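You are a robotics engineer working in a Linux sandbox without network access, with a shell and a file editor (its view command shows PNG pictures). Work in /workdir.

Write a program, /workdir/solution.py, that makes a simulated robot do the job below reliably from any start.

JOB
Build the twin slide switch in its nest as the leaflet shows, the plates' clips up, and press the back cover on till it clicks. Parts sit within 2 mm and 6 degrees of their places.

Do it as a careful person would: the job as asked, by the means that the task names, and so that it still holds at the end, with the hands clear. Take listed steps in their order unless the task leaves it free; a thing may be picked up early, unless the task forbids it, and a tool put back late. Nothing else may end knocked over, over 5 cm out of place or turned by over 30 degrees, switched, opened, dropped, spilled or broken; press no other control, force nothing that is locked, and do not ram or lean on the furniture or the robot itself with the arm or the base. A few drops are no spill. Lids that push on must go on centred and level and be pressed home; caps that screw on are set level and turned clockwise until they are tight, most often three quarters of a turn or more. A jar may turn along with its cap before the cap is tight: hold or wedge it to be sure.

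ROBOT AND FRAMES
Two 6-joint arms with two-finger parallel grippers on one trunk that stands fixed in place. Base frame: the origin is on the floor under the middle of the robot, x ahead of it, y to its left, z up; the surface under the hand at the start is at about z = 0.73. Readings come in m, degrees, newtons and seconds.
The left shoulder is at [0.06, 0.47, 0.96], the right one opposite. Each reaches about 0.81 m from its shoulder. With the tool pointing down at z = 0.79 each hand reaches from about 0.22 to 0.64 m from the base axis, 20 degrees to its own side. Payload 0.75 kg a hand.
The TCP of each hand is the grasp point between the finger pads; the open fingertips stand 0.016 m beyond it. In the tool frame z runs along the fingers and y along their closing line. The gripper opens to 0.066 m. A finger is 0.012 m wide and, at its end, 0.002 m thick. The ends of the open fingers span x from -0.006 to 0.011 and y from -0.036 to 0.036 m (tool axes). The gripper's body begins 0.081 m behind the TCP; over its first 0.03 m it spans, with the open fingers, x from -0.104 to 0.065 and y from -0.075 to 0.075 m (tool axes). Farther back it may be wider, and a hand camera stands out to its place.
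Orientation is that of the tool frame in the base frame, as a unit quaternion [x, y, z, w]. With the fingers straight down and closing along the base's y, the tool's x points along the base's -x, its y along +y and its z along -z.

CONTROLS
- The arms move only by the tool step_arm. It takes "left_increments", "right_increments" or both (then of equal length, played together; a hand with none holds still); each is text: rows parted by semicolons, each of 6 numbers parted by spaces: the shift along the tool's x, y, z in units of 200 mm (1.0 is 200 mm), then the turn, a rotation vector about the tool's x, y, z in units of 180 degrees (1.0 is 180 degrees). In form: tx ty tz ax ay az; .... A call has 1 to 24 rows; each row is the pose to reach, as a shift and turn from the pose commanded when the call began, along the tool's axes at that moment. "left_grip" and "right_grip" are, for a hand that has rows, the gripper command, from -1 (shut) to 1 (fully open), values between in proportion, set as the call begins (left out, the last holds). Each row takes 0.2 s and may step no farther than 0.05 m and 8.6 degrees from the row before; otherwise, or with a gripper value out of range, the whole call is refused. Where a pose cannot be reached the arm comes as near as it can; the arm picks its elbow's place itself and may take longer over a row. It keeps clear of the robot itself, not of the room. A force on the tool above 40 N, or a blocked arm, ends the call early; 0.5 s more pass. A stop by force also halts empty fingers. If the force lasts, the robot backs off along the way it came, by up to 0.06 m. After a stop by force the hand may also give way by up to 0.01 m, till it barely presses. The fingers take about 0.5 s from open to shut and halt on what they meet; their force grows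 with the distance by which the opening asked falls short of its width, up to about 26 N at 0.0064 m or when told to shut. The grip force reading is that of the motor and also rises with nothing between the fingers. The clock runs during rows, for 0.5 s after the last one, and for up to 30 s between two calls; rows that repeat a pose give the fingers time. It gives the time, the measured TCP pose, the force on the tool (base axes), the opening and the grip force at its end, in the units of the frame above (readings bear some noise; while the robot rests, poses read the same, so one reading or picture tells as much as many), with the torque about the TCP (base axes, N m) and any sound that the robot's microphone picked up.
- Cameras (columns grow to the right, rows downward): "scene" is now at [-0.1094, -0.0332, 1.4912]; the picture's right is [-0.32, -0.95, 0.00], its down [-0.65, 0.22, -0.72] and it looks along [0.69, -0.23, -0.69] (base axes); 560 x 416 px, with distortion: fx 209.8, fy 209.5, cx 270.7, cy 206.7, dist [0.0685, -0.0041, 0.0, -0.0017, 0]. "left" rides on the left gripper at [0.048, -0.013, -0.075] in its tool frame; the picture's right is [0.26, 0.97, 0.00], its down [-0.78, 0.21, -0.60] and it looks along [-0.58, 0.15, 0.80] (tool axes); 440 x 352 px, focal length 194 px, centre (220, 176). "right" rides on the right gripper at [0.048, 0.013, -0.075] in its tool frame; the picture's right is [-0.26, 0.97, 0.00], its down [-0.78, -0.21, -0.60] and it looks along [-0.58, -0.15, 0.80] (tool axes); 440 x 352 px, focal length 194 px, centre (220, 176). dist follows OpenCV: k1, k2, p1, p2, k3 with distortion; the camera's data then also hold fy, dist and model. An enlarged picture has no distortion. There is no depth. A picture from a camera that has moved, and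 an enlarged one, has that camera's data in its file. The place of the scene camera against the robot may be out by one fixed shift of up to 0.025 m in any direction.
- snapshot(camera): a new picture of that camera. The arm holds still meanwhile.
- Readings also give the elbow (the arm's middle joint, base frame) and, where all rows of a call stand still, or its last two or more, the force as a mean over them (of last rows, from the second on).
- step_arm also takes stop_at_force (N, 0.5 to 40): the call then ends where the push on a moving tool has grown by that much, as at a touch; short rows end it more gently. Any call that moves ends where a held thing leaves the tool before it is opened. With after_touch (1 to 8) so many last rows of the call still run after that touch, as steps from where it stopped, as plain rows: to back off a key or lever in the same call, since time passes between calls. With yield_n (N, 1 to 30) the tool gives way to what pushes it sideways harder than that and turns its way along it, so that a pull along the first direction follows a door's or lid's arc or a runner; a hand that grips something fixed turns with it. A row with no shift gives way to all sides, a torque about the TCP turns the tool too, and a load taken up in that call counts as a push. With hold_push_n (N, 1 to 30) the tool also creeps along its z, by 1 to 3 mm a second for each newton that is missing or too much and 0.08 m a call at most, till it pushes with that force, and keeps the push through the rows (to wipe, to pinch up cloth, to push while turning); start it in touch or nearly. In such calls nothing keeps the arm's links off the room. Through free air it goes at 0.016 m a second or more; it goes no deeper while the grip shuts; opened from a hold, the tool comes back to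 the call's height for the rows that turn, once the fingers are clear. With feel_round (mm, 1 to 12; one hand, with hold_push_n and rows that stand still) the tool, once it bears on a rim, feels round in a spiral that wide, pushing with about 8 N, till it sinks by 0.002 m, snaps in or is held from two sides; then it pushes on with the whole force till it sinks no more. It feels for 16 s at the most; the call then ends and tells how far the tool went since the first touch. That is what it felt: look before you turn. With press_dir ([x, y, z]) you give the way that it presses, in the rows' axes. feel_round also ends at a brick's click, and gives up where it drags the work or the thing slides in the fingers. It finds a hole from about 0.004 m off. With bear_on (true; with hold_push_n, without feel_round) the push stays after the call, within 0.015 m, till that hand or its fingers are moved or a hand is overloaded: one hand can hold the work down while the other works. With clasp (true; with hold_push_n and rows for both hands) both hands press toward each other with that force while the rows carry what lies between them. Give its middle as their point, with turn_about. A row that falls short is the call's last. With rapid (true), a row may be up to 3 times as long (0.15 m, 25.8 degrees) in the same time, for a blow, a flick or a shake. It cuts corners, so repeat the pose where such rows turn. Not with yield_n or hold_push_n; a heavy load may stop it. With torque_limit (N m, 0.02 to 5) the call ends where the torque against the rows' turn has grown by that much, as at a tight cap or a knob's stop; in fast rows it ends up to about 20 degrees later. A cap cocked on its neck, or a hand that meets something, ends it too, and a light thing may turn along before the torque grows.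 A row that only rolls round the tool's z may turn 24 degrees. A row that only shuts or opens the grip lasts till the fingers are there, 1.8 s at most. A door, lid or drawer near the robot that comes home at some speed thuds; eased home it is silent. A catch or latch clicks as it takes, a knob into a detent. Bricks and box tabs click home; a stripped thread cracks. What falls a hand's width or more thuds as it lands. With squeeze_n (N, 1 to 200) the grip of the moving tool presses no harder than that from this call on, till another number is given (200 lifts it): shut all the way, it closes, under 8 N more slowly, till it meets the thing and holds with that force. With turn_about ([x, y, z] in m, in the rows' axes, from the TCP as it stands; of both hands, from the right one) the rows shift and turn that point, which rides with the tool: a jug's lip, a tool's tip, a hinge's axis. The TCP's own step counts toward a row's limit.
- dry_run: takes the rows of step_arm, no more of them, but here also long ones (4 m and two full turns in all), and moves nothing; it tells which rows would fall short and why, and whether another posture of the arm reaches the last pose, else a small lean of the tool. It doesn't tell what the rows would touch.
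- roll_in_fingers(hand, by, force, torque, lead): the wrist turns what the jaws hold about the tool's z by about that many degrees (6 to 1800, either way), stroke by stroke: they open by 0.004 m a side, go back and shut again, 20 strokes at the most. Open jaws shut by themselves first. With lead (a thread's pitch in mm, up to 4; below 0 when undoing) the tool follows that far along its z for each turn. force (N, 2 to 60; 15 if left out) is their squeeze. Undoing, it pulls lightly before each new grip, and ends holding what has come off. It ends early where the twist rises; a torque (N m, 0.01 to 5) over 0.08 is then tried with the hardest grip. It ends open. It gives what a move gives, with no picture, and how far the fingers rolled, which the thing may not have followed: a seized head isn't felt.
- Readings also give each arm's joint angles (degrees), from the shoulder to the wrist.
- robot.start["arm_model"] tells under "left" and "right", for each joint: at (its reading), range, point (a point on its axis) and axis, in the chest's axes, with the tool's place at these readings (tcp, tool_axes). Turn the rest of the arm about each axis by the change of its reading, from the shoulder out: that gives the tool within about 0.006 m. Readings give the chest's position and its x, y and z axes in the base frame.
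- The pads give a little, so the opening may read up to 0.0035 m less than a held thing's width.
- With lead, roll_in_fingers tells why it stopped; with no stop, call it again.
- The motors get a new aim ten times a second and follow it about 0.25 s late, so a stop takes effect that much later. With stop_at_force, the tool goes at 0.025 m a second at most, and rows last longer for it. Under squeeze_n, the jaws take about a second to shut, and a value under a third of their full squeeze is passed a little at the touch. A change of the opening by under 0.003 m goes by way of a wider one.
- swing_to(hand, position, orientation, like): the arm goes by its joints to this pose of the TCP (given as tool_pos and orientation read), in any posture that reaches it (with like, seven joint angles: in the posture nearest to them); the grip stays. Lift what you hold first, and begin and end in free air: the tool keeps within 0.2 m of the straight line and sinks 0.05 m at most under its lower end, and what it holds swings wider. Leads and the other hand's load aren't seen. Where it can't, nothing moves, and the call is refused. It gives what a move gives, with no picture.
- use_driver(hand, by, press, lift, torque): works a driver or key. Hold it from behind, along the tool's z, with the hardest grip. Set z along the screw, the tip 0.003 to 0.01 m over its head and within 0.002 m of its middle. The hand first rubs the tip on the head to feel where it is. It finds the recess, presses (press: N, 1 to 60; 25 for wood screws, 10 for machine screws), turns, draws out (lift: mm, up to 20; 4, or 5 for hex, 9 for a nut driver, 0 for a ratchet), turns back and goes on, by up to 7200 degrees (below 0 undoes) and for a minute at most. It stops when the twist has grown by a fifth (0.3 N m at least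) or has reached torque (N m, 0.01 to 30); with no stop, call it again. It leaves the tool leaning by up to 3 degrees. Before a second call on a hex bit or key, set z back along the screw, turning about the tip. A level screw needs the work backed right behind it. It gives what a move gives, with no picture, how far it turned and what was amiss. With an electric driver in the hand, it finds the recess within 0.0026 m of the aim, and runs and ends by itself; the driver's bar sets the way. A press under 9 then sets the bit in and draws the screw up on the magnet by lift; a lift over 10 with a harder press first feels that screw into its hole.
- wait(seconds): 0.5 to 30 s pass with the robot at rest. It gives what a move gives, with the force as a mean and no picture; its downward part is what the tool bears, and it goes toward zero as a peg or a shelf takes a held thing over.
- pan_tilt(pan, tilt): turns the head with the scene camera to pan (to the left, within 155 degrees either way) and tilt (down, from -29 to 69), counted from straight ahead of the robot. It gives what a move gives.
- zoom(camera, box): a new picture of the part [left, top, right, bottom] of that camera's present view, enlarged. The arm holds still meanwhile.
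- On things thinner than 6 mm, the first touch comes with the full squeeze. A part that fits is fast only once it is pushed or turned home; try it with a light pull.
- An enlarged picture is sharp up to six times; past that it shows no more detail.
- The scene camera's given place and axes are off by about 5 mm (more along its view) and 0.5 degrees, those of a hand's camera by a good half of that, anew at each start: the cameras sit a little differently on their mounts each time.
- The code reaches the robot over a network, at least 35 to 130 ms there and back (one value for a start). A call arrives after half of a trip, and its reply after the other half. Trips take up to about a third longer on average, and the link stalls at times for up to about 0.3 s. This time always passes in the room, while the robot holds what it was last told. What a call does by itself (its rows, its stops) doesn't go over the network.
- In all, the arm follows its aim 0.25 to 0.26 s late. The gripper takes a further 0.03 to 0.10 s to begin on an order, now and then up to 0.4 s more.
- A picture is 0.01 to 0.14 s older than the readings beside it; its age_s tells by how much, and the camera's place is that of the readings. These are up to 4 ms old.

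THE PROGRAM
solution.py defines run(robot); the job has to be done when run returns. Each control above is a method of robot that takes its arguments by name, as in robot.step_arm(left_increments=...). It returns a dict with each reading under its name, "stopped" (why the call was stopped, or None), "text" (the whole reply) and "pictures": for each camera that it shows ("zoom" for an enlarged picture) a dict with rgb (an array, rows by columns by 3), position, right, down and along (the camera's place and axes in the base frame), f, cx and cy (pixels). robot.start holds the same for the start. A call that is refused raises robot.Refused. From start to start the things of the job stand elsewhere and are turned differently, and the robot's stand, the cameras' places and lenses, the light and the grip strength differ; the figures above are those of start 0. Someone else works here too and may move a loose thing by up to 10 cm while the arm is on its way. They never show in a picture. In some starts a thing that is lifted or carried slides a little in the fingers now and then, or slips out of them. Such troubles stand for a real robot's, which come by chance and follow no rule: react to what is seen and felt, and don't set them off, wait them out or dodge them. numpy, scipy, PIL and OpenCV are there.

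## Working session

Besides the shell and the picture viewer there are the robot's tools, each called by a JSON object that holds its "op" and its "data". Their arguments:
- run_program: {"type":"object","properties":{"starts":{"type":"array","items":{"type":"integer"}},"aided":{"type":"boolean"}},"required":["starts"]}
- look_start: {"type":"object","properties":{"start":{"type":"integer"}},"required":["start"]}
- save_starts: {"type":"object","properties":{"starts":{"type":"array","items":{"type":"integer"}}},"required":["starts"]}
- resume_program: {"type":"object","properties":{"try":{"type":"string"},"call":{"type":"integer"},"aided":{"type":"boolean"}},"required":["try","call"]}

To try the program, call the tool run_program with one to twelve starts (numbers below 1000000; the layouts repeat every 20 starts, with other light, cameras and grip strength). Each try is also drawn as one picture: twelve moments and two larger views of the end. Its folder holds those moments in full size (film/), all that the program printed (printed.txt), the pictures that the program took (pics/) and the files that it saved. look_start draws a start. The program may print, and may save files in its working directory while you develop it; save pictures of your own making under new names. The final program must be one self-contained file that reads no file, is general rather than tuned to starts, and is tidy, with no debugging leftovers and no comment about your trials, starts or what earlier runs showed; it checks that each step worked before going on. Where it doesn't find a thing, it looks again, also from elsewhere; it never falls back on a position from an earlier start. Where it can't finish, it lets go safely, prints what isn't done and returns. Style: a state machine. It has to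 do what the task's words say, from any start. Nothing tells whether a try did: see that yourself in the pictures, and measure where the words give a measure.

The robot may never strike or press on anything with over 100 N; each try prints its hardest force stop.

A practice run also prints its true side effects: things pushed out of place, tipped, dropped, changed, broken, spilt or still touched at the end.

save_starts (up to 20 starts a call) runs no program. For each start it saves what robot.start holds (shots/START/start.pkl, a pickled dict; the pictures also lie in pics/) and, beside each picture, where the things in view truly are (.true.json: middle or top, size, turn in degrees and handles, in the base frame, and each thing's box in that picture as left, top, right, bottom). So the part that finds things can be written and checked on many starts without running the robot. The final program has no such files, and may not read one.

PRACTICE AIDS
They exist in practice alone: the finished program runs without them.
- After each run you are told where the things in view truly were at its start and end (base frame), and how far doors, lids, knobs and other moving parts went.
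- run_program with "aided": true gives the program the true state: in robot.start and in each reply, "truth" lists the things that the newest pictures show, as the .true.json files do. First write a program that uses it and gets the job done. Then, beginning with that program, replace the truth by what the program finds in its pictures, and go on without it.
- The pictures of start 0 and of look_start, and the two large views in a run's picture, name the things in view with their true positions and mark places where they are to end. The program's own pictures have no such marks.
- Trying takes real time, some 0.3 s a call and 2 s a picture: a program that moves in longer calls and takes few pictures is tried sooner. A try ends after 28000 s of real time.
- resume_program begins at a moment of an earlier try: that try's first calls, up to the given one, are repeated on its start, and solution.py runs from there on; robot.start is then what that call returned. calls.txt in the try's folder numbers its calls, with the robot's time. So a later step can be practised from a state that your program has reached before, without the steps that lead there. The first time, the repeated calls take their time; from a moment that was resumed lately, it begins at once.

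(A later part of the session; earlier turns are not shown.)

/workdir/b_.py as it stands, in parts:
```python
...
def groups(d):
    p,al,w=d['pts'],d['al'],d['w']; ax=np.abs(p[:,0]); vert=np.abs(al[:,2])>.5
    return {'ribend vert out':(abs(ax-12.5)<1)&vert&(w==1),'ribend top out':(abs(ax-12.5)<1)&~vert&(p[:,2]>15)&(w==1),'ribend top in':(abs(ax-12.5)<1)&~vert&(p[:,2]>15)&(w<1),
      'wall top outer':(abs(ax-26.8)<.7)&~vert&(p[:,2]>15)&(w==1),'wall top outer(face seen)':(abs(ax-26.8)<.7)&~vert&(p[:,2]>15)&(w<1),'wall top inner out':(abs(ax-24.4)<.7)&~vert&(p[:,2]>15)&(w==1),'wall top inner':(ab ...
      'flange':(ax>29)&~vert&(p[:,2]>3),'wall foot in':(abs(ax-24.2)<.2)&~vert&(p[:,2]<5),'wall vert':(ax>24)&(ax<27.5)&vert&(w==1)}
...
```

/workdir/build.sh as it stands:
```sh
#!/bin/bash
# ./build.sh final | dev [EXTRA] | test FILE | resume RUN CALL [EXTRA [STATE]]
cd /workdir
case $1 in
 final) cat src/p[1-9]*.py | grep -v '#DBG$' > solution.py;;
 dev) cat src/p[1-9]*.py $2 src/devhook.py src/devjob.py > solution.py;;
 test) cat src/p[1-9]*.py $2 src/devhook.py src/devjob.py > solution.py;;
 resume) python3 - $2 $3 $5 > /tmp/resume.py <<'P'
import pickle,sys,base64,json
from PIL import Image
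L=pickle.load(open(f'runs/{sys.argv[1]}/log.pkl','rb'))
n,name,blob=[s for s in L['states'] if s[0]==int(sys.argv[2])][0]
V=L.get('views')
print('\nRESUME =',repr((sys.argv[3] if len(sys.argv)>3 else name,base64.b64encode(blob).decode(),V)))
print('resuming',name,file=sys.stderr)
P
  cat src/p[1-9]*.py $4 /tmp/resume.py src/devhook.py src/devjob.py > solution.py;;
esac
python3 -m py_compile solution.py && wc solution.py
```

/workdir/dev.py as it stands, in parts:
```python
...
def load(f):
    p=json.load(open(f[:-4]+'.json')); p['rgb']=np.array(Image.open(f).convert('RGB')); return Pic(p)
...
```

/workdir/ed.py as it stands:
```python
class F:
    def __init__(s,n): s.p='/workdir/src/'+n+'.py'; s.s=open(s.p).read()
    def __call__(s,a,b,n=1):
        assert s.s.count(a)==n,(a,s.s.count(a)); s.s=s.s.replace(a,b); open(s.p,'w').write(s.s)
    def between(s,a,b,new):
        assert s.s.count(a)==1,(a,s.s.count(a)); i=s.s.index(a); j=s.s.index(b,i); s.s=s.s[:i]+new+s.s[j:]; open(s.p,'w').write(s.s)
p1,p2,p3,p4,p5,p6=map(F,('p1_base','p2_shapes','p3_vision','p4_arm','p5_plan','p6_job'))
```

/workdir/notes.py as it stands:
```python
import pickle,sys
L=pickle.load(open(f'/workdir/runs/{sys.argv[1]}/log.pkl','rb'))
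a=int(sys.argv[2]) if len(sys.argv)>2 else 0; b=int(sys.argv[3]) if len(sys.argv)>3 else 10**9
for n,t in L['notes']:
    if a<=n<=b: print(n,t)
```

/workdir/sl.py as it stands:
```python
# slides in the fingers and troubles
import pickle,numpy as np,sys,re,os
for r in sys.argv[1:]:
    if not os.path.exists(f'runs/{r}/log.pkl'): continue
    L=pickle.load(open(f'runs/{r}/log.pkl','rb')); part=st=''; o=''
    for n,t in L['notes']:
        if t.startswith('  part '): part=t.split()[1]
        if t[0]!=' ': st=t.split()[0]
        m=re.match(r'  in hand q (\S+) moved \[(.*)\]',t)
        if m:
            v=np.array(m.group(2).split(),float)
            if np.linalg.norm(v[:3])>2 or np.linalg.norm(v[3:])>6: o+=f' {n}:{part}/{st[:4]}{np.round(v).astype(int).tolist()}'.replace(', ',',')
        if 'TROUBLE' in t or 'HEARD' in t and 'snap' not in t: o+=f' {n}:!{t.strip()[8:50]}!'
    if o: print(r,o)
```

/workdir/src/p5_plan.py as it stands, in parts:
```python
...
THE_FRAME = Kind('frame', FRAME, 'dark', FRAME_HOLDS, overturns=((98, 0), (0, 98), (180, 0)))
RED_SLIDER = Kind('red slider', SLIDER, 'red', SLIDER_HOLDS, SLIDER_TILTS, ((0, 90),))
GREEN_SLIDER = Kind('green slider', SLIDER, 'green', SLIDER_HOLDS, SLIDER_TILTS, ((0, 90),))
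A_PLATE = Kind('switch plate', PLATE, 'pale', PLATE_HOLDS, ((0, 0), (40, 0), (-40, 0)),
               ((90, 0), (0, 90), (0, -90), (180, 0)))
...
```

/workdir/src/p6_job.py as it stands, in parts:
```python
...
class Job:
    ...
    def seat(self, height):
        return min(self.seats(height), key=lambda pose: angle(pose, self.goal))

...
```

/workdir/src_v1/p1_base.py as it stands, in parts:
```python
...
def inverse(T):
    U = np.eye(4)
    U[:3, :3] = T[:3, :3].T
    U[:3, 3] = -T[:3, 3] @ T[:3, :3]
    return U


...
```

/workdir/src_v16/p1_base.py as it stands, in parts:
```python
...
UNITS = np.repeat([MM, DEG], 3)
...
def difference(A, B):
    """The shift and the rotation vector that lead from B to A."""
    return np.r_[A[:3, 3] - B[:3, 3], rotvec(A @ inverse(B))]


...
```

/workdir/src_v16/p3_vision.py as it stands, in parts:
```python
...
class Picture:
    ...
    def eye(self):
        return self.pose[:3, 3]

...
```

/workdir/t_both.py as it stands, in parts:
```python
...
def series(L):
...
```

```bash
cd /workdir; R=$(ls runs | grep ^047_); python3 fin.py $R; python3 sl.py $R; python3 drift.py 047_start126310; python3 notes.py 047_start126310 | grep "frame q\|SEATED\|COVER\|RECHECK\|lips\|CENTRE off\|FELT\|PRESS l" | tail -n +14 | cut -c1-120 | grep -v "CENTRE off"; cat > a_.py <<'E'
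from t_both import *
L=pickle.load(open(f'runs/{sys.argv[1]}/log.pkl','rb')); S=series(L)
st={n:name for n,name,_ in L['states']}; cur='';last=None
for i in range(len(L['calls'])):
    v=' '.join('%s %2.0f'%(k,S[k][i,0]) for k in S)
    if v!=last and i>int(sys.argv[2]) and not np.isnan(S['F'][i,0]): print(i,cur,v)
    last=v
    if i in st: cur=st[i]
E
python3 a_.py 047_start126310 280
```

```text
047_start126003   F0,-1 Sf0,0 Sn0,-1 Pf-1,0 Pn0,-1 Tf-1,0 Tn0,-1 C0,-1
047_start126108   F0,-1 Sf1,0 Sn1,-1 Pf0,-1 Pn1,-1 Tf0,0 Tn1,0 C0,-1
047_start126209   F0,0 Sf0,1 Sn0,1 Pf0,1 Pn0,1 Tf0,0 Tn0,0 C0,0
047_start126310   F1,0 Sf1,-1 Sn0,-2* Pf1,-1 Pn1,-1 Tf1,-1 Tn1,-1 C1,0
047_start126413   F0,0 Sf0,0 Sn0,0 Pf0,0 Pn0,0 Tf-1,0 Tn0,0 C0,0
047_start126514   F0,0 Sf0,0 Sn-1,0 Pf0,0 Pn0,0 Tf0,-1 Tn0,-1 C0,0
047_start126615   F0,0 Sf0,0 Sn0,0 Pf-1,0 Pn0,1 Tf-1,0 Tn0,0 C0,0
047_start126717   F-1,0 Sf0,1 Sn-1,1 Pf0,1 Pn-1,1 Tf-1,1 Tn0,0 C-1,0
047_start126209  52:frame/LIFT[-1,0,7,0,-1,0] 187:switch/SET_[-1,0,3,0,0,0] 255:switch/SET_[0,0,2,0,0,0] 352:terminal/ALIG[0,0,3,0,0,0]
047_start126615  72:frame/ALIG[-1,0,2,0,0,0] 311:terminal/ALIG[0,0,2,0,0,0]
047_start126717  162:!the fingers missed the green slider!
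start126310 |gresl(-0.1)| F=0 Pf=0 w1.1 Pf=-2 c1.4 c-0.6 Pf=0 c0.4 |swipl(0.7)| w0.8 Pf=-1 c0.5 c-0.8 Pf=0 c0.5 Pf=-1 c0.6 c-0.6 Pf=0 c-1.1 Pf=1 c0.6 Pf=-1 c-0.4 Pf=0 Pf=1 |swipl(-0.3)| F=1 Pn=2 F=0 w-0.8 Pn=1 Pn=2 w0.7 Pf=0 Pn=-1 F=1 Pf=1 Pn=1 w0.2 F=0 Pn=0 c0.6 c0.1 Pn=-1 |swipl(1.5)| Pn=-2 Pn=1 w0.4 Pn=0 c0.5 c0.3 c0.3 |swipl(0.2)| w-0.7 Pf=0 c-0.6 c1.1 Pf=-1 Pn=-1 c0.6 c0.6 c-0.5 Pf=1 c-0.4 Pf=0 |swipl(-0.3)| |terbl(-0.4)| Pn=0 |terbl(-0.4)| Pn=-1 Pf=-1 F=-1 |bacco(-0.7)| PRESS c0.9 F=0 c0.4 Pf=0 c0.5 c-0.4 Pn=0 PRESS c0.7 c0.8 Pf=-1 Pn=-1 c0.9 Pf=0 Pn=0 c-0.4 Pf=-1 Pn=-1 Pf=0 Pf=-1
184   frame q 0.60 [ 0.42  0.03 15.8   0.    0.    0.05]
190   frame q 0.61 [ 0.44  0.16 15.8   0.    0.    0.01]
196   FELT [1.29 1.27 3.7  0.41 0.12 0.1 ]
200   frame q 0.58 [ 0.11 -0.49 15.8   0.   -0.   -0.22]
206   frame q 0.73 [-0.35 -0.14 15.8   0.    0.   -0.01]
206   SEATED switch plate q 0.87 [ 0.7  -0.23  0.06  0.    0.01 -0.05]
206     lips [1.1  1.02]
220   frame q 0.67 [ 0.28 -0.54 15.8  -0.   -0.   -0.1 ]
231   frame q 0.70 [-0.14 -0.53 15.8   0.    0.   -0.05]
231   SEATED switch plate q 0.88 [-0.28 -0.28  0.01  0.    0.    0.32]
231     lips [1.14 0.99]
250   frame q 0.55 [-0.3  -0.34 15.8   0.   -0.    0.28]
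256   frame q 0.67 [-0.42 -0.46 15.8  -0.    0.    0.11]
263   FELT [-2.39  1.55  2.57  0.52 -0.08 -0.11]
271   frame q 0.56 [-0.59  0.06 15.8   0.    0.   -0.  ]
276   frame q 0.57 [-0.49  0.39 15.8   0.    0.   -0.08]
276   SEATED switch plate q 0.79 [ 1.53 -0.06  0.04  0.01  0.   -1.12]
276     lips [0.47 0.29]
293   frame q 0.73 [ 0.09 -0.2  15.8   0.    0.    0.02]
299   frame q 0.72 [ 0.16 -0.64 15.8  -0.    0.    0.01]
299   SEATED switch plate q 0.89 [ 0.21 -0.66  0.02 -0.01 -0.   -0.02]
299     lips [0.48 0.48]
299 RECHECK t=566
301   frame q 0.73 [ 0.16 -0.69 15.8  -0.    0.   -0.01]
301   RECHECK q 0.83 was -0.28 now -1.53
315   frame q 0.55 [ 0.1  -0.43 15.8   0.   -0.   -0.07]
324   frame q 0.51 [-0.03 -0.13 15.8   0.    0.   -0.57]
324   SEATED switch plate q 0.86 [-0.3  -0.79  0.05  0.    0.    0.44]
324     lips [1.09 1.04]
324 RECHECK t=629
326   frame q 0.61 [ 0.21  0.06 15.8   0.    0.   -0.05]
326   RECHECK q 0.85 was 0.21 now 0.36
346   frame q 0.48 [-0.17 -0.22 15.8   0.   -0.    0.01]
352   frame q 0.48 [-0.36 -0.22 15.8  -0.   -0.    0.13]
355   FELT [ 0.13 -0.56  1.07 -0.14 -0.02  0.15]
360   frame q 0.57 [-0.42 -0.12 15.8  -0.    0.    0.2 ]
360   SEATED terminal block q 0.56 [-0.37 -0.53  0.01 -0.01 -0.    0.12]
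376   frame q 0.54 [-0.46 -0.21 15.8   0.    0.    0.32]
382   frame q 0.78 [-0.55 -0.18 15.8   0.   -0.    0.17]
385   FELT [-0.25  0.36  0.31 -0.03 -0.1  -0.04]
390   frame q 0.62 [-0.69 -0.01 15.8  -0.    0.    0.08]
390   SEATED terminal block q 0.62 [-0.37  0.35  0.03  0.01  0.01  0.17]
413   FELT bench at 0.6
435   frame q 0.75 [-0.28  0.01 15.8   0.    0.   -0.1 ]
441   frame q 0.62 [-0.05  0.08 15.8  -0.   -0.    0.06]
449   FELT [-0.85 -0.24 -0.45  0.62  0.08 -0.5 ]
454   frame q 0.10 [ 0.02 -0.34 15.8   0.    0.   -0.02]
454   SEATED back cover q 0.90 [-0.74 -0.48  0.01  0.07 -0.03 -0.03]
455 CHECK_COVER t=832
457   COVER q 0.86 [ 0.57 -0.61  0.55]
461   PRESS landed [ 0.39 -0.26 -0.21  0.02  0.01 -0.29]
470 CHECK_COVER t=864
472   COVER q 0.87 [-0.66  0.31 -0.65]
476   PRESS landed [ 0.33 -0.43 -0.12  0.13 -0.06 -0.22]
485 CHECK_COVER t=896
487   COVER q 0.89 [ 0.27 -0.34 -0.49]
289 grip F  0 Sf -1 Sn  1 Pf -1 Pn  2
290 engage F  0 Sf -2 Sn -1 Pf -1 Pn -1
291 engage F  0 Sf -2 Sn  0 Pf -1 Pn  0
294 centre F  0 Sf -1 Sn  0 Pf -1 Pn  0
295 centre F  0 Sf -2 Sn  1 Pf -1 Pn  0
311 grip F  0 Sf -2 Sn  1 Pf nan Pn  0
312 engage F  0 Sf -1 Sn  1 Pf -1 Pn  0
313 engage F  0 Sf  0 Sn  1 Pf  0 Pn  0
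316 centre F  0 Sf  2 Sn  1 Pf  1 Pn  1
317 centre F  0 Sf  1 Sn  1 Pf  1 Pn  1
319 centre F  0 Sf  0 Sn  1 Pf -1 Pn  1
320 centre F  0 Sf  0 Sn  1 Pf  0 Pn  1
385 insert F  0 Sf  0 Sn  1 Pf  0 Pn  0
443 insert F  0 Sf  1 Sn  1 Pf  0 Pn  1
444 insert F  0 Sf  1 Sn  2 Pf  1 Pn  1
445 insert F  1 Sf  1 Sn  2 Pf  1 Pn  1
461 press F  0 Sf  1 Sn  1 Pf  1 Pn  1
462 press F  0 Sf  1 Sn  1 Pf  0 Pn  1
464 press F  0 Sf  0 Sn  1 Pf  0 Pn  0
477 press F  0 Sf  1 Sn  1 Pf  1 Pn  1
478 press F  0 Sf  0 Sn  1 Pf  0 Pn  0
479 press F  0 Sf  1 Sn  1 Pf  1 Pn  1
480 press F  0 Sf  1 Sn  1 Pf  0 Pn  1
483 press F  0 Sf  1 Sn  1 Pf  1 Pn  1
484 press F  0 Sf  1 Sn  2 Pf  1 Pn  1
```

```bash
cd /workdir && python3 notes.py 047_start126717 105 215 | grep -v "bias\|learn\|swing end\|near \|fixture" | cut -c1-170
```

```text
106 INSPECT t=186
108   frame q 0.46 [-0.07  0.11 15.8  -0.   -0.    0.1 ]
108   SEATED red slider q 0.79 [-2.44 -0.67 -0.01 -0.01 -0.    0.28]
108 CHOOSE t=187
108   part green slider pick cost 1.6 left lean 15 (on part 15) width 17 open 29 q [-12.  45.  81.  -4.  39.  -2.]
108 APPROACH t=187
112   located q 0.61 [594.1 336.4 741.8] yaw -10 tilt 0 options 0.57/0.64 0.61/0.61 0.40/0.51
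112   TILT true/seen 0/0
112   pick cost 1.7 left lean 15 (on part 15) width 17 open 29 q [-13.  43.  84.  -3.  38.  -6.]
112 GRIP t=196
115   low look q 0.67 [ 1.22 -0.25 -0.06 -0.   -0.08  0.19]
117   lower_to miss [-0.31 -0.15  1.25 -0.08  0.12  0.06] q [-13.  43.  84.  -3.  38.  -6.] travel [-0.25  2.93 -1.2   1.06 -0.69 -0.89]
119   gap 15.6 of 16.8
119 LIFT t=204
122   in hand q 0.71 moved [-0.34  0.27  0.58  0.1  -0.04  0.09] gap 15.6
122 CARRY t=208
123 ALIGN t=212
125   in hand q 0.63 moved [-0.42  0.03  0.47 -0.01  0.03 -0.  ] gap 15.6
125   frame q 0.62 [ 0.25  0.16 15.8   0.   -0.    0.41]
129   lower_to miss [-0.53  1.15  0.29  0.15  0.02  0.08] q [-43.  57.  50. -16.  62.  46.] travel [ 0.25  3.27 -2.4  -0.78  0.77  0.6 ]
131   in hand q 0.53 moved [ 0.14  0.12  1.01 -0.01 -0.01 -0.  ] gap 15.6
131   frame q 0.54 [-0.21  0.14 15.8  -0.   -0.    0.28]
131 INSERT t=220
133   lower_to miss [ 0.29 -0.08  0.67  0.05 -0.04 -0.04] q [-43.  57.  50. -16.  62.  47.] travel [ 0.25  3.27 -2.4  -0.79  0.74  0.6 ]
134   sink miss [-0.22 -0.3   0.36 -0.12  0.02  0.01]
135   sink miss [ 0.3  -0.42  0.36 -0.2  -0.03  0.02]
136   sink miss [ 0.04 -0.05  1.57 -0.2  -0.01  0.02]
137   sink miss [-0.61  0.2   0.78 -0.21  0.18 -0.  ]
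137   FELT [-0.53 -1.52 -5.   -1.05  0.12 -0.16]
137 RELEASE t=226
140 INSPECT t=231
142   frame q 0.51 [ 0.24 -0.16 15.8   0.   -0.    0.29]
142   SEATED green slider q 0.84 [ 1.45 -0.    1.02 -0.32 -5.32 -0.4 ]
142 CHOOSE t=232
142   part green slider pick cost 3.3 left lean 20 (on part 15) width 17 open 29 q [-41.  57.  56. -23.  54.  53.]
142 APPROACH t=232
145   located q 0.78 [489.1  15.1 748.5] yaw -88 tilt 5 options 0.71/0.78 0.21/0.33 0.12/0.39 0.31/0.46 0.21/0.48 0.55/0.62 0.21/0.48 0.30/0.50 0.40/0.47 0.55/0.58 0.27/0
145   TILT true/seen 0/5
145   pick cost 2.7 left lean 20 (on part 15) width 17 open 29 q [-41.  57.  56. -22.  55.  53.]
145 GRIP t=237
148   low look q 0.60 [ 0.98 -4.92 -0.06  0.   -0.02  0.61]
150   lower_to miss [ 0.67 -0.54  0.82 -0.05 -0.33  0.07] q [-42.  58.  54. -22.  55.  51.] travel [-0.25  2.58 -1.2   0.78 -0.83 -0.6 ]
151   HIGH [ 2.14 -1.14  2.94 -0.07 -0.54  0.21]
152 APPROACH t=250
155   located q 0.80 [489.5  15.  748.2] yaw -88 tilt 5 options 0.70/0.80 0.15/0.27 0.09/0.36 0.33/0.47 0.26/0.53 0.58/0.61 0.33/0.55 0.67/0.67 0.48/0.55 0.50/0.54 0.29/0
155   TILT true/seen 0/5
155   pick cost 2.8 left lean 20 (on part 15) width 17 open 29 q [-41.  57.  56. -22.  54.  53.]
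155 GRIP t=254
158   low look q 0.58 [ 0.71 -6.57 -0.11 -0.01 -0.02  0.4 ]
160   lower_to miss [ 0.31 -0.68  1.2  -0.19 -0.23  0.02] q [-42.  58.  54. -22.  54.  52.] travel [-0.25  2.58 -1.2   0.78 -0.83 -0.6 ]
162   gap 21.499999999999996 of 16.8
162 TROUBLE the fingers missed the green slider
162 RECOVER t=266
166 CHOOSE t=271
166   part green slider pick cost 51.8 right lean 25 (on part 30) width 17 open 29 q [ 43.  58.  51.  22.  55. 121.]
166 APPROACH t=271
172   located q 0.88 [488.8  13.4 750.7] yaw -88 tilt 9 options 0.36/0.43 0.30/0.43 -0.02/0.25 0.08/0.28 0.34/0.44 -0.01/0.26 0.14/0.34 0.61/0.63 0.46/0.64 0.31/0.37 0.71
172   TILT true/seen 0/9
172   pick cost 8.6 right lean 22 (on part 30) width 17 open 29 q [ 44.  65.  41.  19.  62. 126.]
172 GRIP t=290
175   low look q 0.78 [-0.32  1.23 -0.23  0.01  0.02  1.09]
177   lower_to miss [ 0.17 -0.42  0.26  0.15 -0.18  0.02] q [ 44.  65.  40.  19.  63. 124.] travel [ 0.25  2.62 -1.4  -0.8  -0.81  0.6 ]
179   gap 15.2 of 16.8
179 LIFT t=303
182   in hand q 0.68 moved [ 0.06  0.    1.21  0.01 -0.12  0.08] gap 15.2
182 CARRY t=307
183 ALIGN t=310
185   in hand q 0.64 moved [-0.15 -0.07  0.6   0.01  0.02  0.  ] gap 15.2
185   frame q 0.64 [ 0.07  0.46 15.8   0.   -0.   -0.11]
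189   lower_to miss [ 0.07 -0.5   0.21 -0.02 -0.06  0.09] q [ 43.  56.  56.  29.  50. 115.] travel [ 0.25  2.53 -1.2  -0.85 -0.7   0.6 ]
191   in hand q 0.52 moved [-0.14 -0.1   0.06 -0.01  0.01  0.01] gap 15.2
191   frame q 0.75 [ 0.3   0.44 15.8   0.    0.   -0.  ]
191 INSERT t=318
193   lower_to miss [-0.46 -0.44  0.15  0.09  0.04  0.03] q [ 43.  57.  56.  29.  49. 115.] travel [ 0.25  2.54 -1.2  -0.83 -0.75  0.6 ]
194   sink miss [-0.56  0.25 -0.06  0.16  0.04  0.13]
195   sink miss [-0.94  0.26 -0.36 -0.09  0.03 -0.25]
196   sink miss [-0.82  0.69 -0.15  0.07 -0.04 -0.05]
197   sink miss [-0.78  0.83 -0.65  0.15  0.02  0.  ]
197   FELT [-0.47 -0.86 -6.33 -0.09 -0.49 -0.16]
197 RELEASE t=324
200 INSPECT t=328
202   frame q 0.56 [ 0.15  0.15 15.8  -0.   -0.    0.12]
202   SEATED green slider q 0.84 [-0.28  0.29  0.    0.   -0.   -0.36]
202 CHOOSE t=329
202   part switch plate pick cost 7.2 right lean 10 (on part 10) width 17 open 29 q [ 36.  57.  56.   9.  61. 119.]
202 APPROACH t=329
205   located q 0.80 [ 535.  -107.5  746.4] yaw -87 tilt 0 options 0.72/0.83 -0.16/0.04 0.26/0.53 0.73/0.82 0.51/0.71 0.80/0.80 0.63/0.70
205   TILT true/seen 0/0
205   pick cost 7.2 right lean 10 (on part 10) width 17 open 29 q [ 36.  57.  55.   9.  61. 119.]
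205 GRIP t=335
208   low look q 0.90 [-0.21 -0.22 -0.66  0.08  0.07 -0.29]
210   lower_to miss [ 0.26  0.01  1.31  0.25 -0.19 -0.05] q [ 36.  57.  56.   9.  61. 120.] travel [ 0.25  2.68 -1.2  -0.77 -0.88  0.6 ]
212   gap 15.5 of 16.9
212 LIFT t=345
215   in hand q 0.87 moved [ 0.27 -0.28 -0.37  0.04 -0.28 -0.13] gap 15.5
215 CARRY t=349
```

```bash
cd /workdir && cat > a_.py <<'E'
import pickle
L=pickle.load(open('runs/047_start126717/log.pkl','rb'))
last=None
for i in range(130,182):
    v=[(x['name'][:5],x['centre'],x['yaw'],x['tilt'],x['foot_top_z']) for x in L['calls'][i][2].get('truth',[]) if 'green' in x['name'] or 'frame' in x['name']]
    if v!=last: print(i,v)
    last=v
E
python3 a_.py; W=600 C=2 python3 multi.py 047_126717@142 047_126717@145 047_126717@148 047_126717@158
```

```text
130 [('slide', [0.49, 0.02, 0.756], -90.0, 0, [0.746, 0.767]), ('green', [0.472, 0.02, 0.769], 91.0, 1, [0.756, 0.781])]
132 [('slide', [0.49, 0.02, 0.756], -90.0, 0, [0.746, 0.767]), ('green', [0.473, 0.019, 0.787], 91.0, 2, [0.774, 0.799])]
133 [('slide', [0.49, 0.02, 0.756], -90.0, 0, [0.746, 0.767]), ('green', [0.472, 0.02, 0.765], 90.0, 1, [0.753, 0.778])]
134 [('slide', [0.49, 0.02, 0.756], -90.0, 0, [0.746, 0.767]), ('green', [0.472, 0.02, 0.762], 90.0, 1, [0.749, 0.775])]
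135 [('slide', [0.49, 0.02, 0.756], -90.0, 0, [0.746, 0.767]), ('green', [0.472, 0.02, 0.759], 90.0, 1, [0.746, 0.772])]
136 [('slide', [0.49, 0.02, 0.756], -90.0, 0, [0.746, 0.767]), ('green', [0.472, 0.02, 0.757], 90.0, 1, [0.744, 0.77])]
137 [('slide', [0.49, 0.02, 0.756], -90.0, 0, [0.746, 0.767]), ('green', [0.471, 0.021, 0.753], 90.0, 1, [0.74, 0.766])]
138 [('slide', [0.49, 0.02, 0.756], -90.0, 0, [0.746, 0.767]), ('green', [0.472, 0.019, 0.756], 90.0, 1, [0.743, 0.769])]
139 [('slide', [0.49, 0.02, 0.756], -90.0, 0, [0.746, 0.767]), ('green', [0.472, 0.019, 0.749], 90.0, 0, [0.736, 0.761])]
150 [('slide', [0.491, 0.02, 0.756], -90.0, 0, [0.746, 0.767]), ('green', [0.473, 0.019, 0.749], 90.0, 0, [0.736, 0.761])]
152 [('slide', [0.491, 0.02, 0.756], -90.0, 0, [0.746, 0.767]), ('green', [0.472, 0.019, 0.749], 90.0, 0, [0.736, 0.761])]
160 [('slide', [0.491, 0.02, 0.756], -90.0, 0, [0.746, 0.767]), ('green', [0.472, 0.019, 0.748], 90.0, 0, [0.736, 0.761])]
161 [('slide', [0.491, 0.02, 0.756], -90.0, 0, [0.746, 0.767]), ('green', [0.472, 0.019, 0.749], 90.0, 0, [0.736, 0.761])]
162 [('slide', [0.49, 0.019, 0.757], -90.0, 0, [0.746, 0.767]), ('green', [0.472, 0.019, 0.749], 90.0, 0, [0.736, 0.761])]
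165 [('slide', [0.49, 0.019, 0.756], -90.0, 0, [0.746, 0.767]), ('green', [0.472, 0.019, 0.749], 90.0, 0, [0.736, 0.761])]
179 [('slide', [0.491, 0.02, 0.756], -90.0, 0, [0.746, 0.767]), ('green', [0.473, 0.019, 0.749], 91.0, 0, [0.736, 0.761])]
180 [('slide', [0.491, 0.02, 0.756], -90.0, 0, [0.746, 0.767]), ('green', [0.472, 0.018, 0.802], 91.0, 0, [0.789, 0.814])]
181 [('slide', [0.491, 0.02, 0.756], -90.0, 0, [0.746, 0.767]), ('green', [0.472, 0.019, 0.802], 91.0, 0, [0.789, 0.814])]
```

View /tmp/m.png

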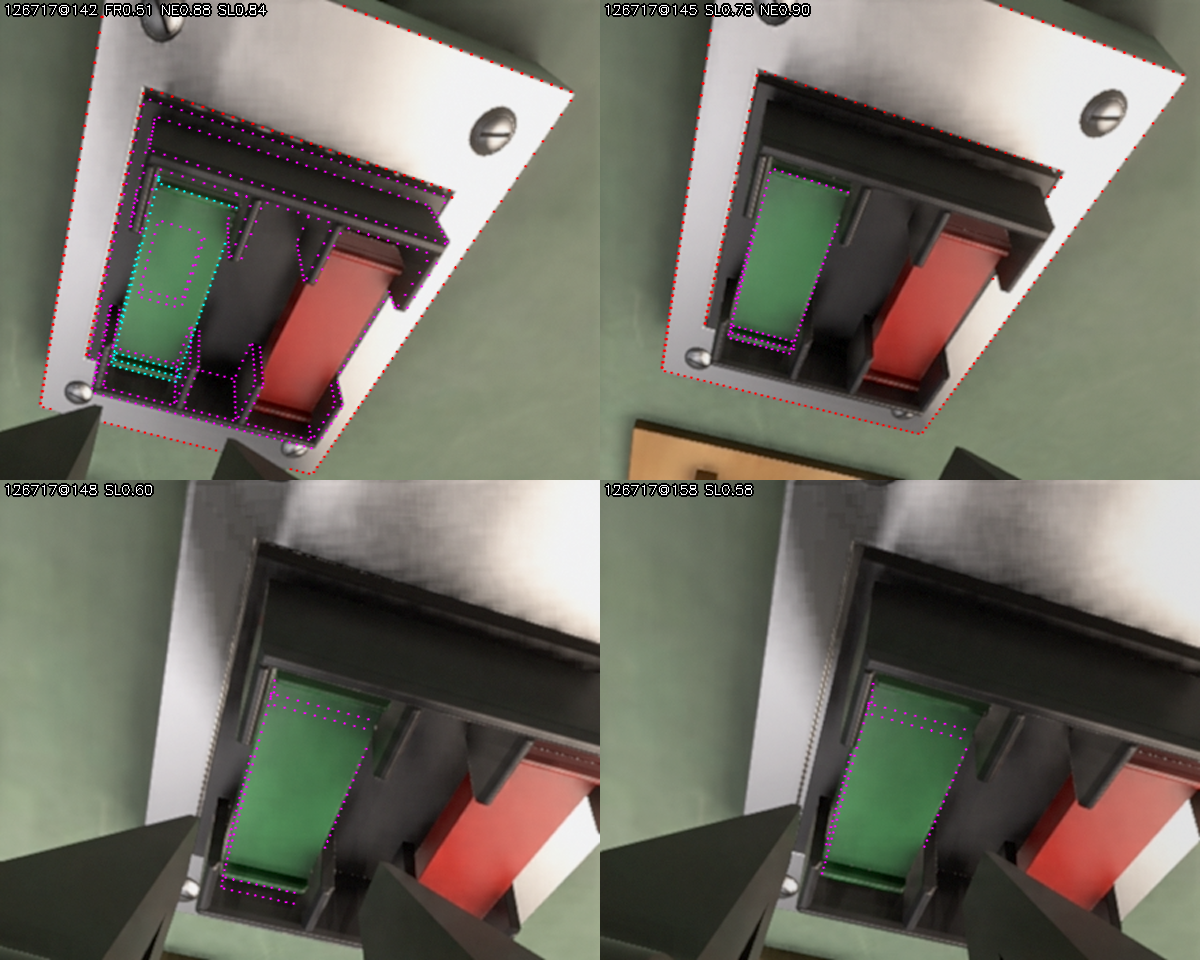

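```bash
cd /workdir && export OMP_NUM_THREADS=1 OPENBLAS_NUM_THREADS=1; python3 notes.py 047_start126717 142 142 | cut -c1-150; cat > a_.py <<'E'
import pickle,glob,re
rows=[]
for f in sorted(glob.glob('runs/0[34]*/log.pkl')):
    if f<'runs/035': continue
    L=pickle.load(open(f,'rb')); N=L['notes']
    for k,(n,t) in enumerate(N):
        if t.startswith('  SEATED') and 'plate' not in t and 'cover' not in t:
            m=re.match(r'\s+near (\S+) far (\S+) apart (\S+)',N[k-1][1])
            if not m: continue
            a,b,c=map(float,m.groups())
            name=t.split()[1]
            tr=[(x['centre'][2],x['tilt']) for x in L['calls'][n][2].get('truth',[]) if name in x['name'] and abs(x['centre'][0]-.49)<.03 and x['centre'][2]>.745]
            rows.append(1)
            if b-a>0.12 and c>0.5: print(f[5:-8],n,a,b,c,t[8:],tr)
print(len(rows))
E
python3 a_.py
```

```text
142   fixture nest q 0.77 seen 0.64 far 0.77 [-0.06  0.01  0.11] spread [1.04 1.04 1.03 0.38 0.39 0.45]
142   learn left [-0.06  0.04  0.1   0.14 -0.09  0.02] chi 0 sd [0.71 0.72 0.76 0.54 0.88 0.44]
142     bias [-0.19  0.25 -0.32  4.29  0.34  2.52] [  8.23 -12.38   0.23]
142   frame q 0.51 [ 0.24 -0.16 15.8   0.   -0.    0.29]
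142     near 0.63 far 0.84 apart 1.24 [-0.28  0.92  1.01 -5.33  0.08 -0.77]
142   SEATED green slider q 0.84 [ 1.45 -0.    1.02 -0.32 -5.32 -0.4 ]
142 CHOOSE t=232
142   part green slider pick cost 3.3 left lean 20 (on part 15) width 17 open 29 q [-41.  57.  56. -23.  54.  53.]
142 APPROACH t=232
035_start50101 72 0.53 0.72 0.63  frame q 0.53 [-0.18  0.53  0.12  0.   -0.   -0.15] [(0.758, 3)]
035_start50101 189 0.53 0.74 3.28  red slider q 0.74 [-0.38 -0.76  3.77  4.51  1.04  0.08] [(0.749, 3)]
035_start50101 222 0.39 0.92 2.37  red slider q 0.92 [-1.91 -3.15  1.21 -1.76  3.54 -0.06] [(0.749, 3)]
035_start55607 102 0.64 0.91 1.42  red slider q 0.91 [-1.08  1.01  1.41  1.79  2.7  -0.26] [(0.749, 0)]
035_start55607 136 0.73 0.88 0.84  green slider q 0.73 [ 1.8  -0.07  0.04  0.01  0.02  0.07] [(0.749, 0)]
035_start56710 286 0.61 0.75 0.53  terminal block q 0.61 [ 0.45 -0.1  -0.02 -0.02  0.02 -0.16] [(0.772, 0)]
035_start57812 171 0.73 0.86 0.94  green slider q 0.73 [-1.22 -0.43  0.03  0.    0.01  0.34] [(0.749, 0)]
036_start65309 332 0.62 0.85 0.55  terminal block q 0.62 [ 1.61  0.5  -0.01 -0.    0.01  0.22] [(0.772, 0)]
036_start66411 133 0.69 0.85 0.88  green slider q 0.69 [ 0.28 -0.03  0.03  0.02  0.01 -0.2 ] [(0.749, 0)]
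037_start74207 128 0.69 0.9 1.03  red slider q 0.69 [ 1.43 -0.36  0.04  0.    0.01 -0.16] [(0.749, 0)]
037_start75309 160 0.7 0.86 1.12  green slider q 0.70 [-1.63  0.14  0.04 -0.01  0.   -0.35] [(0.749, 0)]
037_start79716 131 0.76 0.89 0.67  red slider q 0.76 [ 0.86 -0.07 -0.    0.   -0.01  0.07] [(0.749, 0)]
037_start81919 172 0.69 0.87 0.93  red slider q 0.69 [-1.51 -0.39  0.05  0.02 -0.01 -0.03] [(0.749, 0)]
038_start85104 138 0.67 0.83 0.59  green slider q 0.67 [-1.05  0.68 -0.   -0.   -0.    0.25] [(0.749, 0)]
038_start92801 323 0.64 0.8 0.6  terminal block q 0.64 [ 1.45  0.28  0.04 -0.01  0.01  0.35] [(0.772, 0)]
038_start95119 201 0.69 0.88 2.49  green slider q 0.88 [-1.99  0.84  1.12  2.27  5.94  0.55] [(0.749, 0)]
039_start106018 342 0.51 0.76 0.51  terminal block q 0.51 [ 0.89 -0.03  0.01 -0.   -0.    0.16] [(0.772, 0), (0.772, 0)]
039_start107108 103 0.7 0.91 0.51  red slider q 0.70 [-0.95 -0.43  0.02  0.02  0.03  0.13] [(0.749, 0)]
043_start111506 358 0.62 0.76 0.61  terminal block q 0.62 [ 0.28 -0.18 -0.01 -0.   -0.01  0.61] [(0.772, 0)]
043_start111607 110 0.78 0.91 0.58  red slider q 0.78 [-0.12 -0.19  0.01  0.01  0.01 -0.16] [(0.749, 0)]
045_start122113 353 0.62 0.75 0.56  terminal block q 0.62 [-0.74  0.01  0.04  0.   -0.02  0.17] [(0.772, 0)]
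045_start122217 140 0.72 0.86 1.02  green slider q 0.72 [-1.    0.37  0.05  0.    0.01  0.08] [(0.749, 0)]
045_start122819 172 0.73 0.87 0.91  red slider q 0.73 [ 1.66 -0.1   0.04 -0.01  0.01 -0.17] [(0.749, 0)]
045_start122819 236 0.75 0.89 0.78  green slider q 0.75 [-0.81  0.06  0.   -0.01 -0.    0.31] [(0.749, 0)]
046_start124000 356 0.68 0.85 0.53  terminal block q 0.68 [ 0.65  0.74 -0.01 -0.01  0.02  0.05] [(0.772, 0)]
046_start124405 329 0.61 0.8 0.59  terminal block q 0.61 [-0.24 -0.13  0.05  0.02 -0.01  0.66] [(0.772, 0)]
046_start124607 102 0.75 0.91 0.92  red slider q 0.75 [1.39 0.34 0.05 0.01 0.02 0.35] [(0.749, 0)]
046_start124711 133 0.71 0.87 0.95  green slider q 0.71 [ 1.04  0.57  0.04  0.   -0.    0.07] [(0.749, 0)]
046_start124916 130 0.67 0.83 0.73  red slider q 0.67 [-0.42  0.42 -0.01  0.    0.01  0.79] [(0.749, 0)]
046_start124916 323 0.63 0.79 0.52  terminal block q 0.63 [ 0.05 -0.04  0.01  0.02 -0.    0.25] [(0.772, 0)]
046_start125018 363 0.61 0.82 0.61  terminal block q 0.61 [-0.23 -0.43  0.03 -0.01  0.01 -0.16] [(0.772, 0), (0.772, 0)]
047_start126108 103 0.6 0.92 1.54  red slider q 0.92 [-0.69  0.42  1.84  1.16  2.54 -0.81] [(0.749, 0)]
047_start126108 137 0.72 0.89 1.01  green slider q 0.72 [-0.59 -0.22 -0.01 -0.01 -0.    0.09] [(0.749, 0)]
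047_start126717 142 0.63 0.84 1.24  green slider q 0.84 [ 1.45 -0.    1.02 -0.32 -5.32 -0.4 ] [(0.749, 0)]
516
```

```bash
cd /workdir && cat > a_.py <<'E'
from ed import *
p5.between("# The leaflet's steps, in mm:","         Step(A_PLATE, 18,",'''# The leaflet's steps, in mm: each part's seat across the nest and over its foot; the heights at which the part
# enters and is let go; how much higher than that it need not be lowered further, and is still sure to be in;
# how far it may lie off its seat along the channels; how far a fault must move its edges to be believed; how
# often it may be rubbed round on a rim; and the slope (degrees) from which one of its ends may be lying on a rim.
# The nest's y points away from the robot, and a plate's x toward its clip.
Step = namedtuple('Step', 'kind across height entry release stop margin play notice rubs slope', defaults=(5, 3.3))
STEPS = (Step(THE_FRAME, 0, 15.8, 18.8, 15.8, 0.7, 1.8, 2, 0.65),
         Step(RED_SLIDER, 18, 5.6, 22.4, 15.5, -3, 1.8, 5, 1.2, slope=10),
         Step(GREEN_SLIDER, -18, 5.6, 22.4, 15.5, -3, 1.8, 5, 1.2, slope=10),
''')
p6('''        miss = difference(inverse(self.seat(self.steps[0].height)) @ pose, np.eye(4)) / UNITS
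        return np.all(np.abs(miss) < (play, 1.8, 3, 6, 3.3, 4))''','''        step = self.steps[0]
        miss = difference(inverse(self.seat(step.height)) @ pose, np.eye(4)) / UNITS
        return np.all(np.abs(miss) < (play, 1.8, 3, 6, step.slope, 4))''')
E
python3 a_.py && ./build.sh dev; python3 notes.py 047_start126108 100 104 | cut -c1-150
```

```text
  1998  13638 108753 solution.py
101 INSPECT t=180
103   fixture nest q 0.88 seen 0.65 far 0.89 [-0.    0.03 -0.02] spread [1.02 1.02 0.98 0.45 0.42 0.46]
103   learn left [ 0.29 -0.34  0.05 -0.16  0.04  0.11] chi 0 sd [0.71 0.71 0.78 0.88 1.23 0.44]
103     bias [ 0.03 -0.1  -0.1  -1.89  0.2   0.3 ] [2.99 3.62 0.13]
103   frame q 0.52 [ 0.03 -0.31 15.8  -0.    0.   -0.07]
103     near 0.60 far 0.92 apart 1.54 [ 0.33  1.88  1.82  2.55 -1.15 -0.65]
103   SEATED red slider q 0.92 [-0.69  0.42  1.84  1.16  2.54 -0.81]
103 CHOOSE t=181
103   part green slider pick cost 0.1 left lean 0 (on part 0) width 17 open 29 q [  -5.   54.   62.    2.   64. -155.]
103 APPROACH t=181
```

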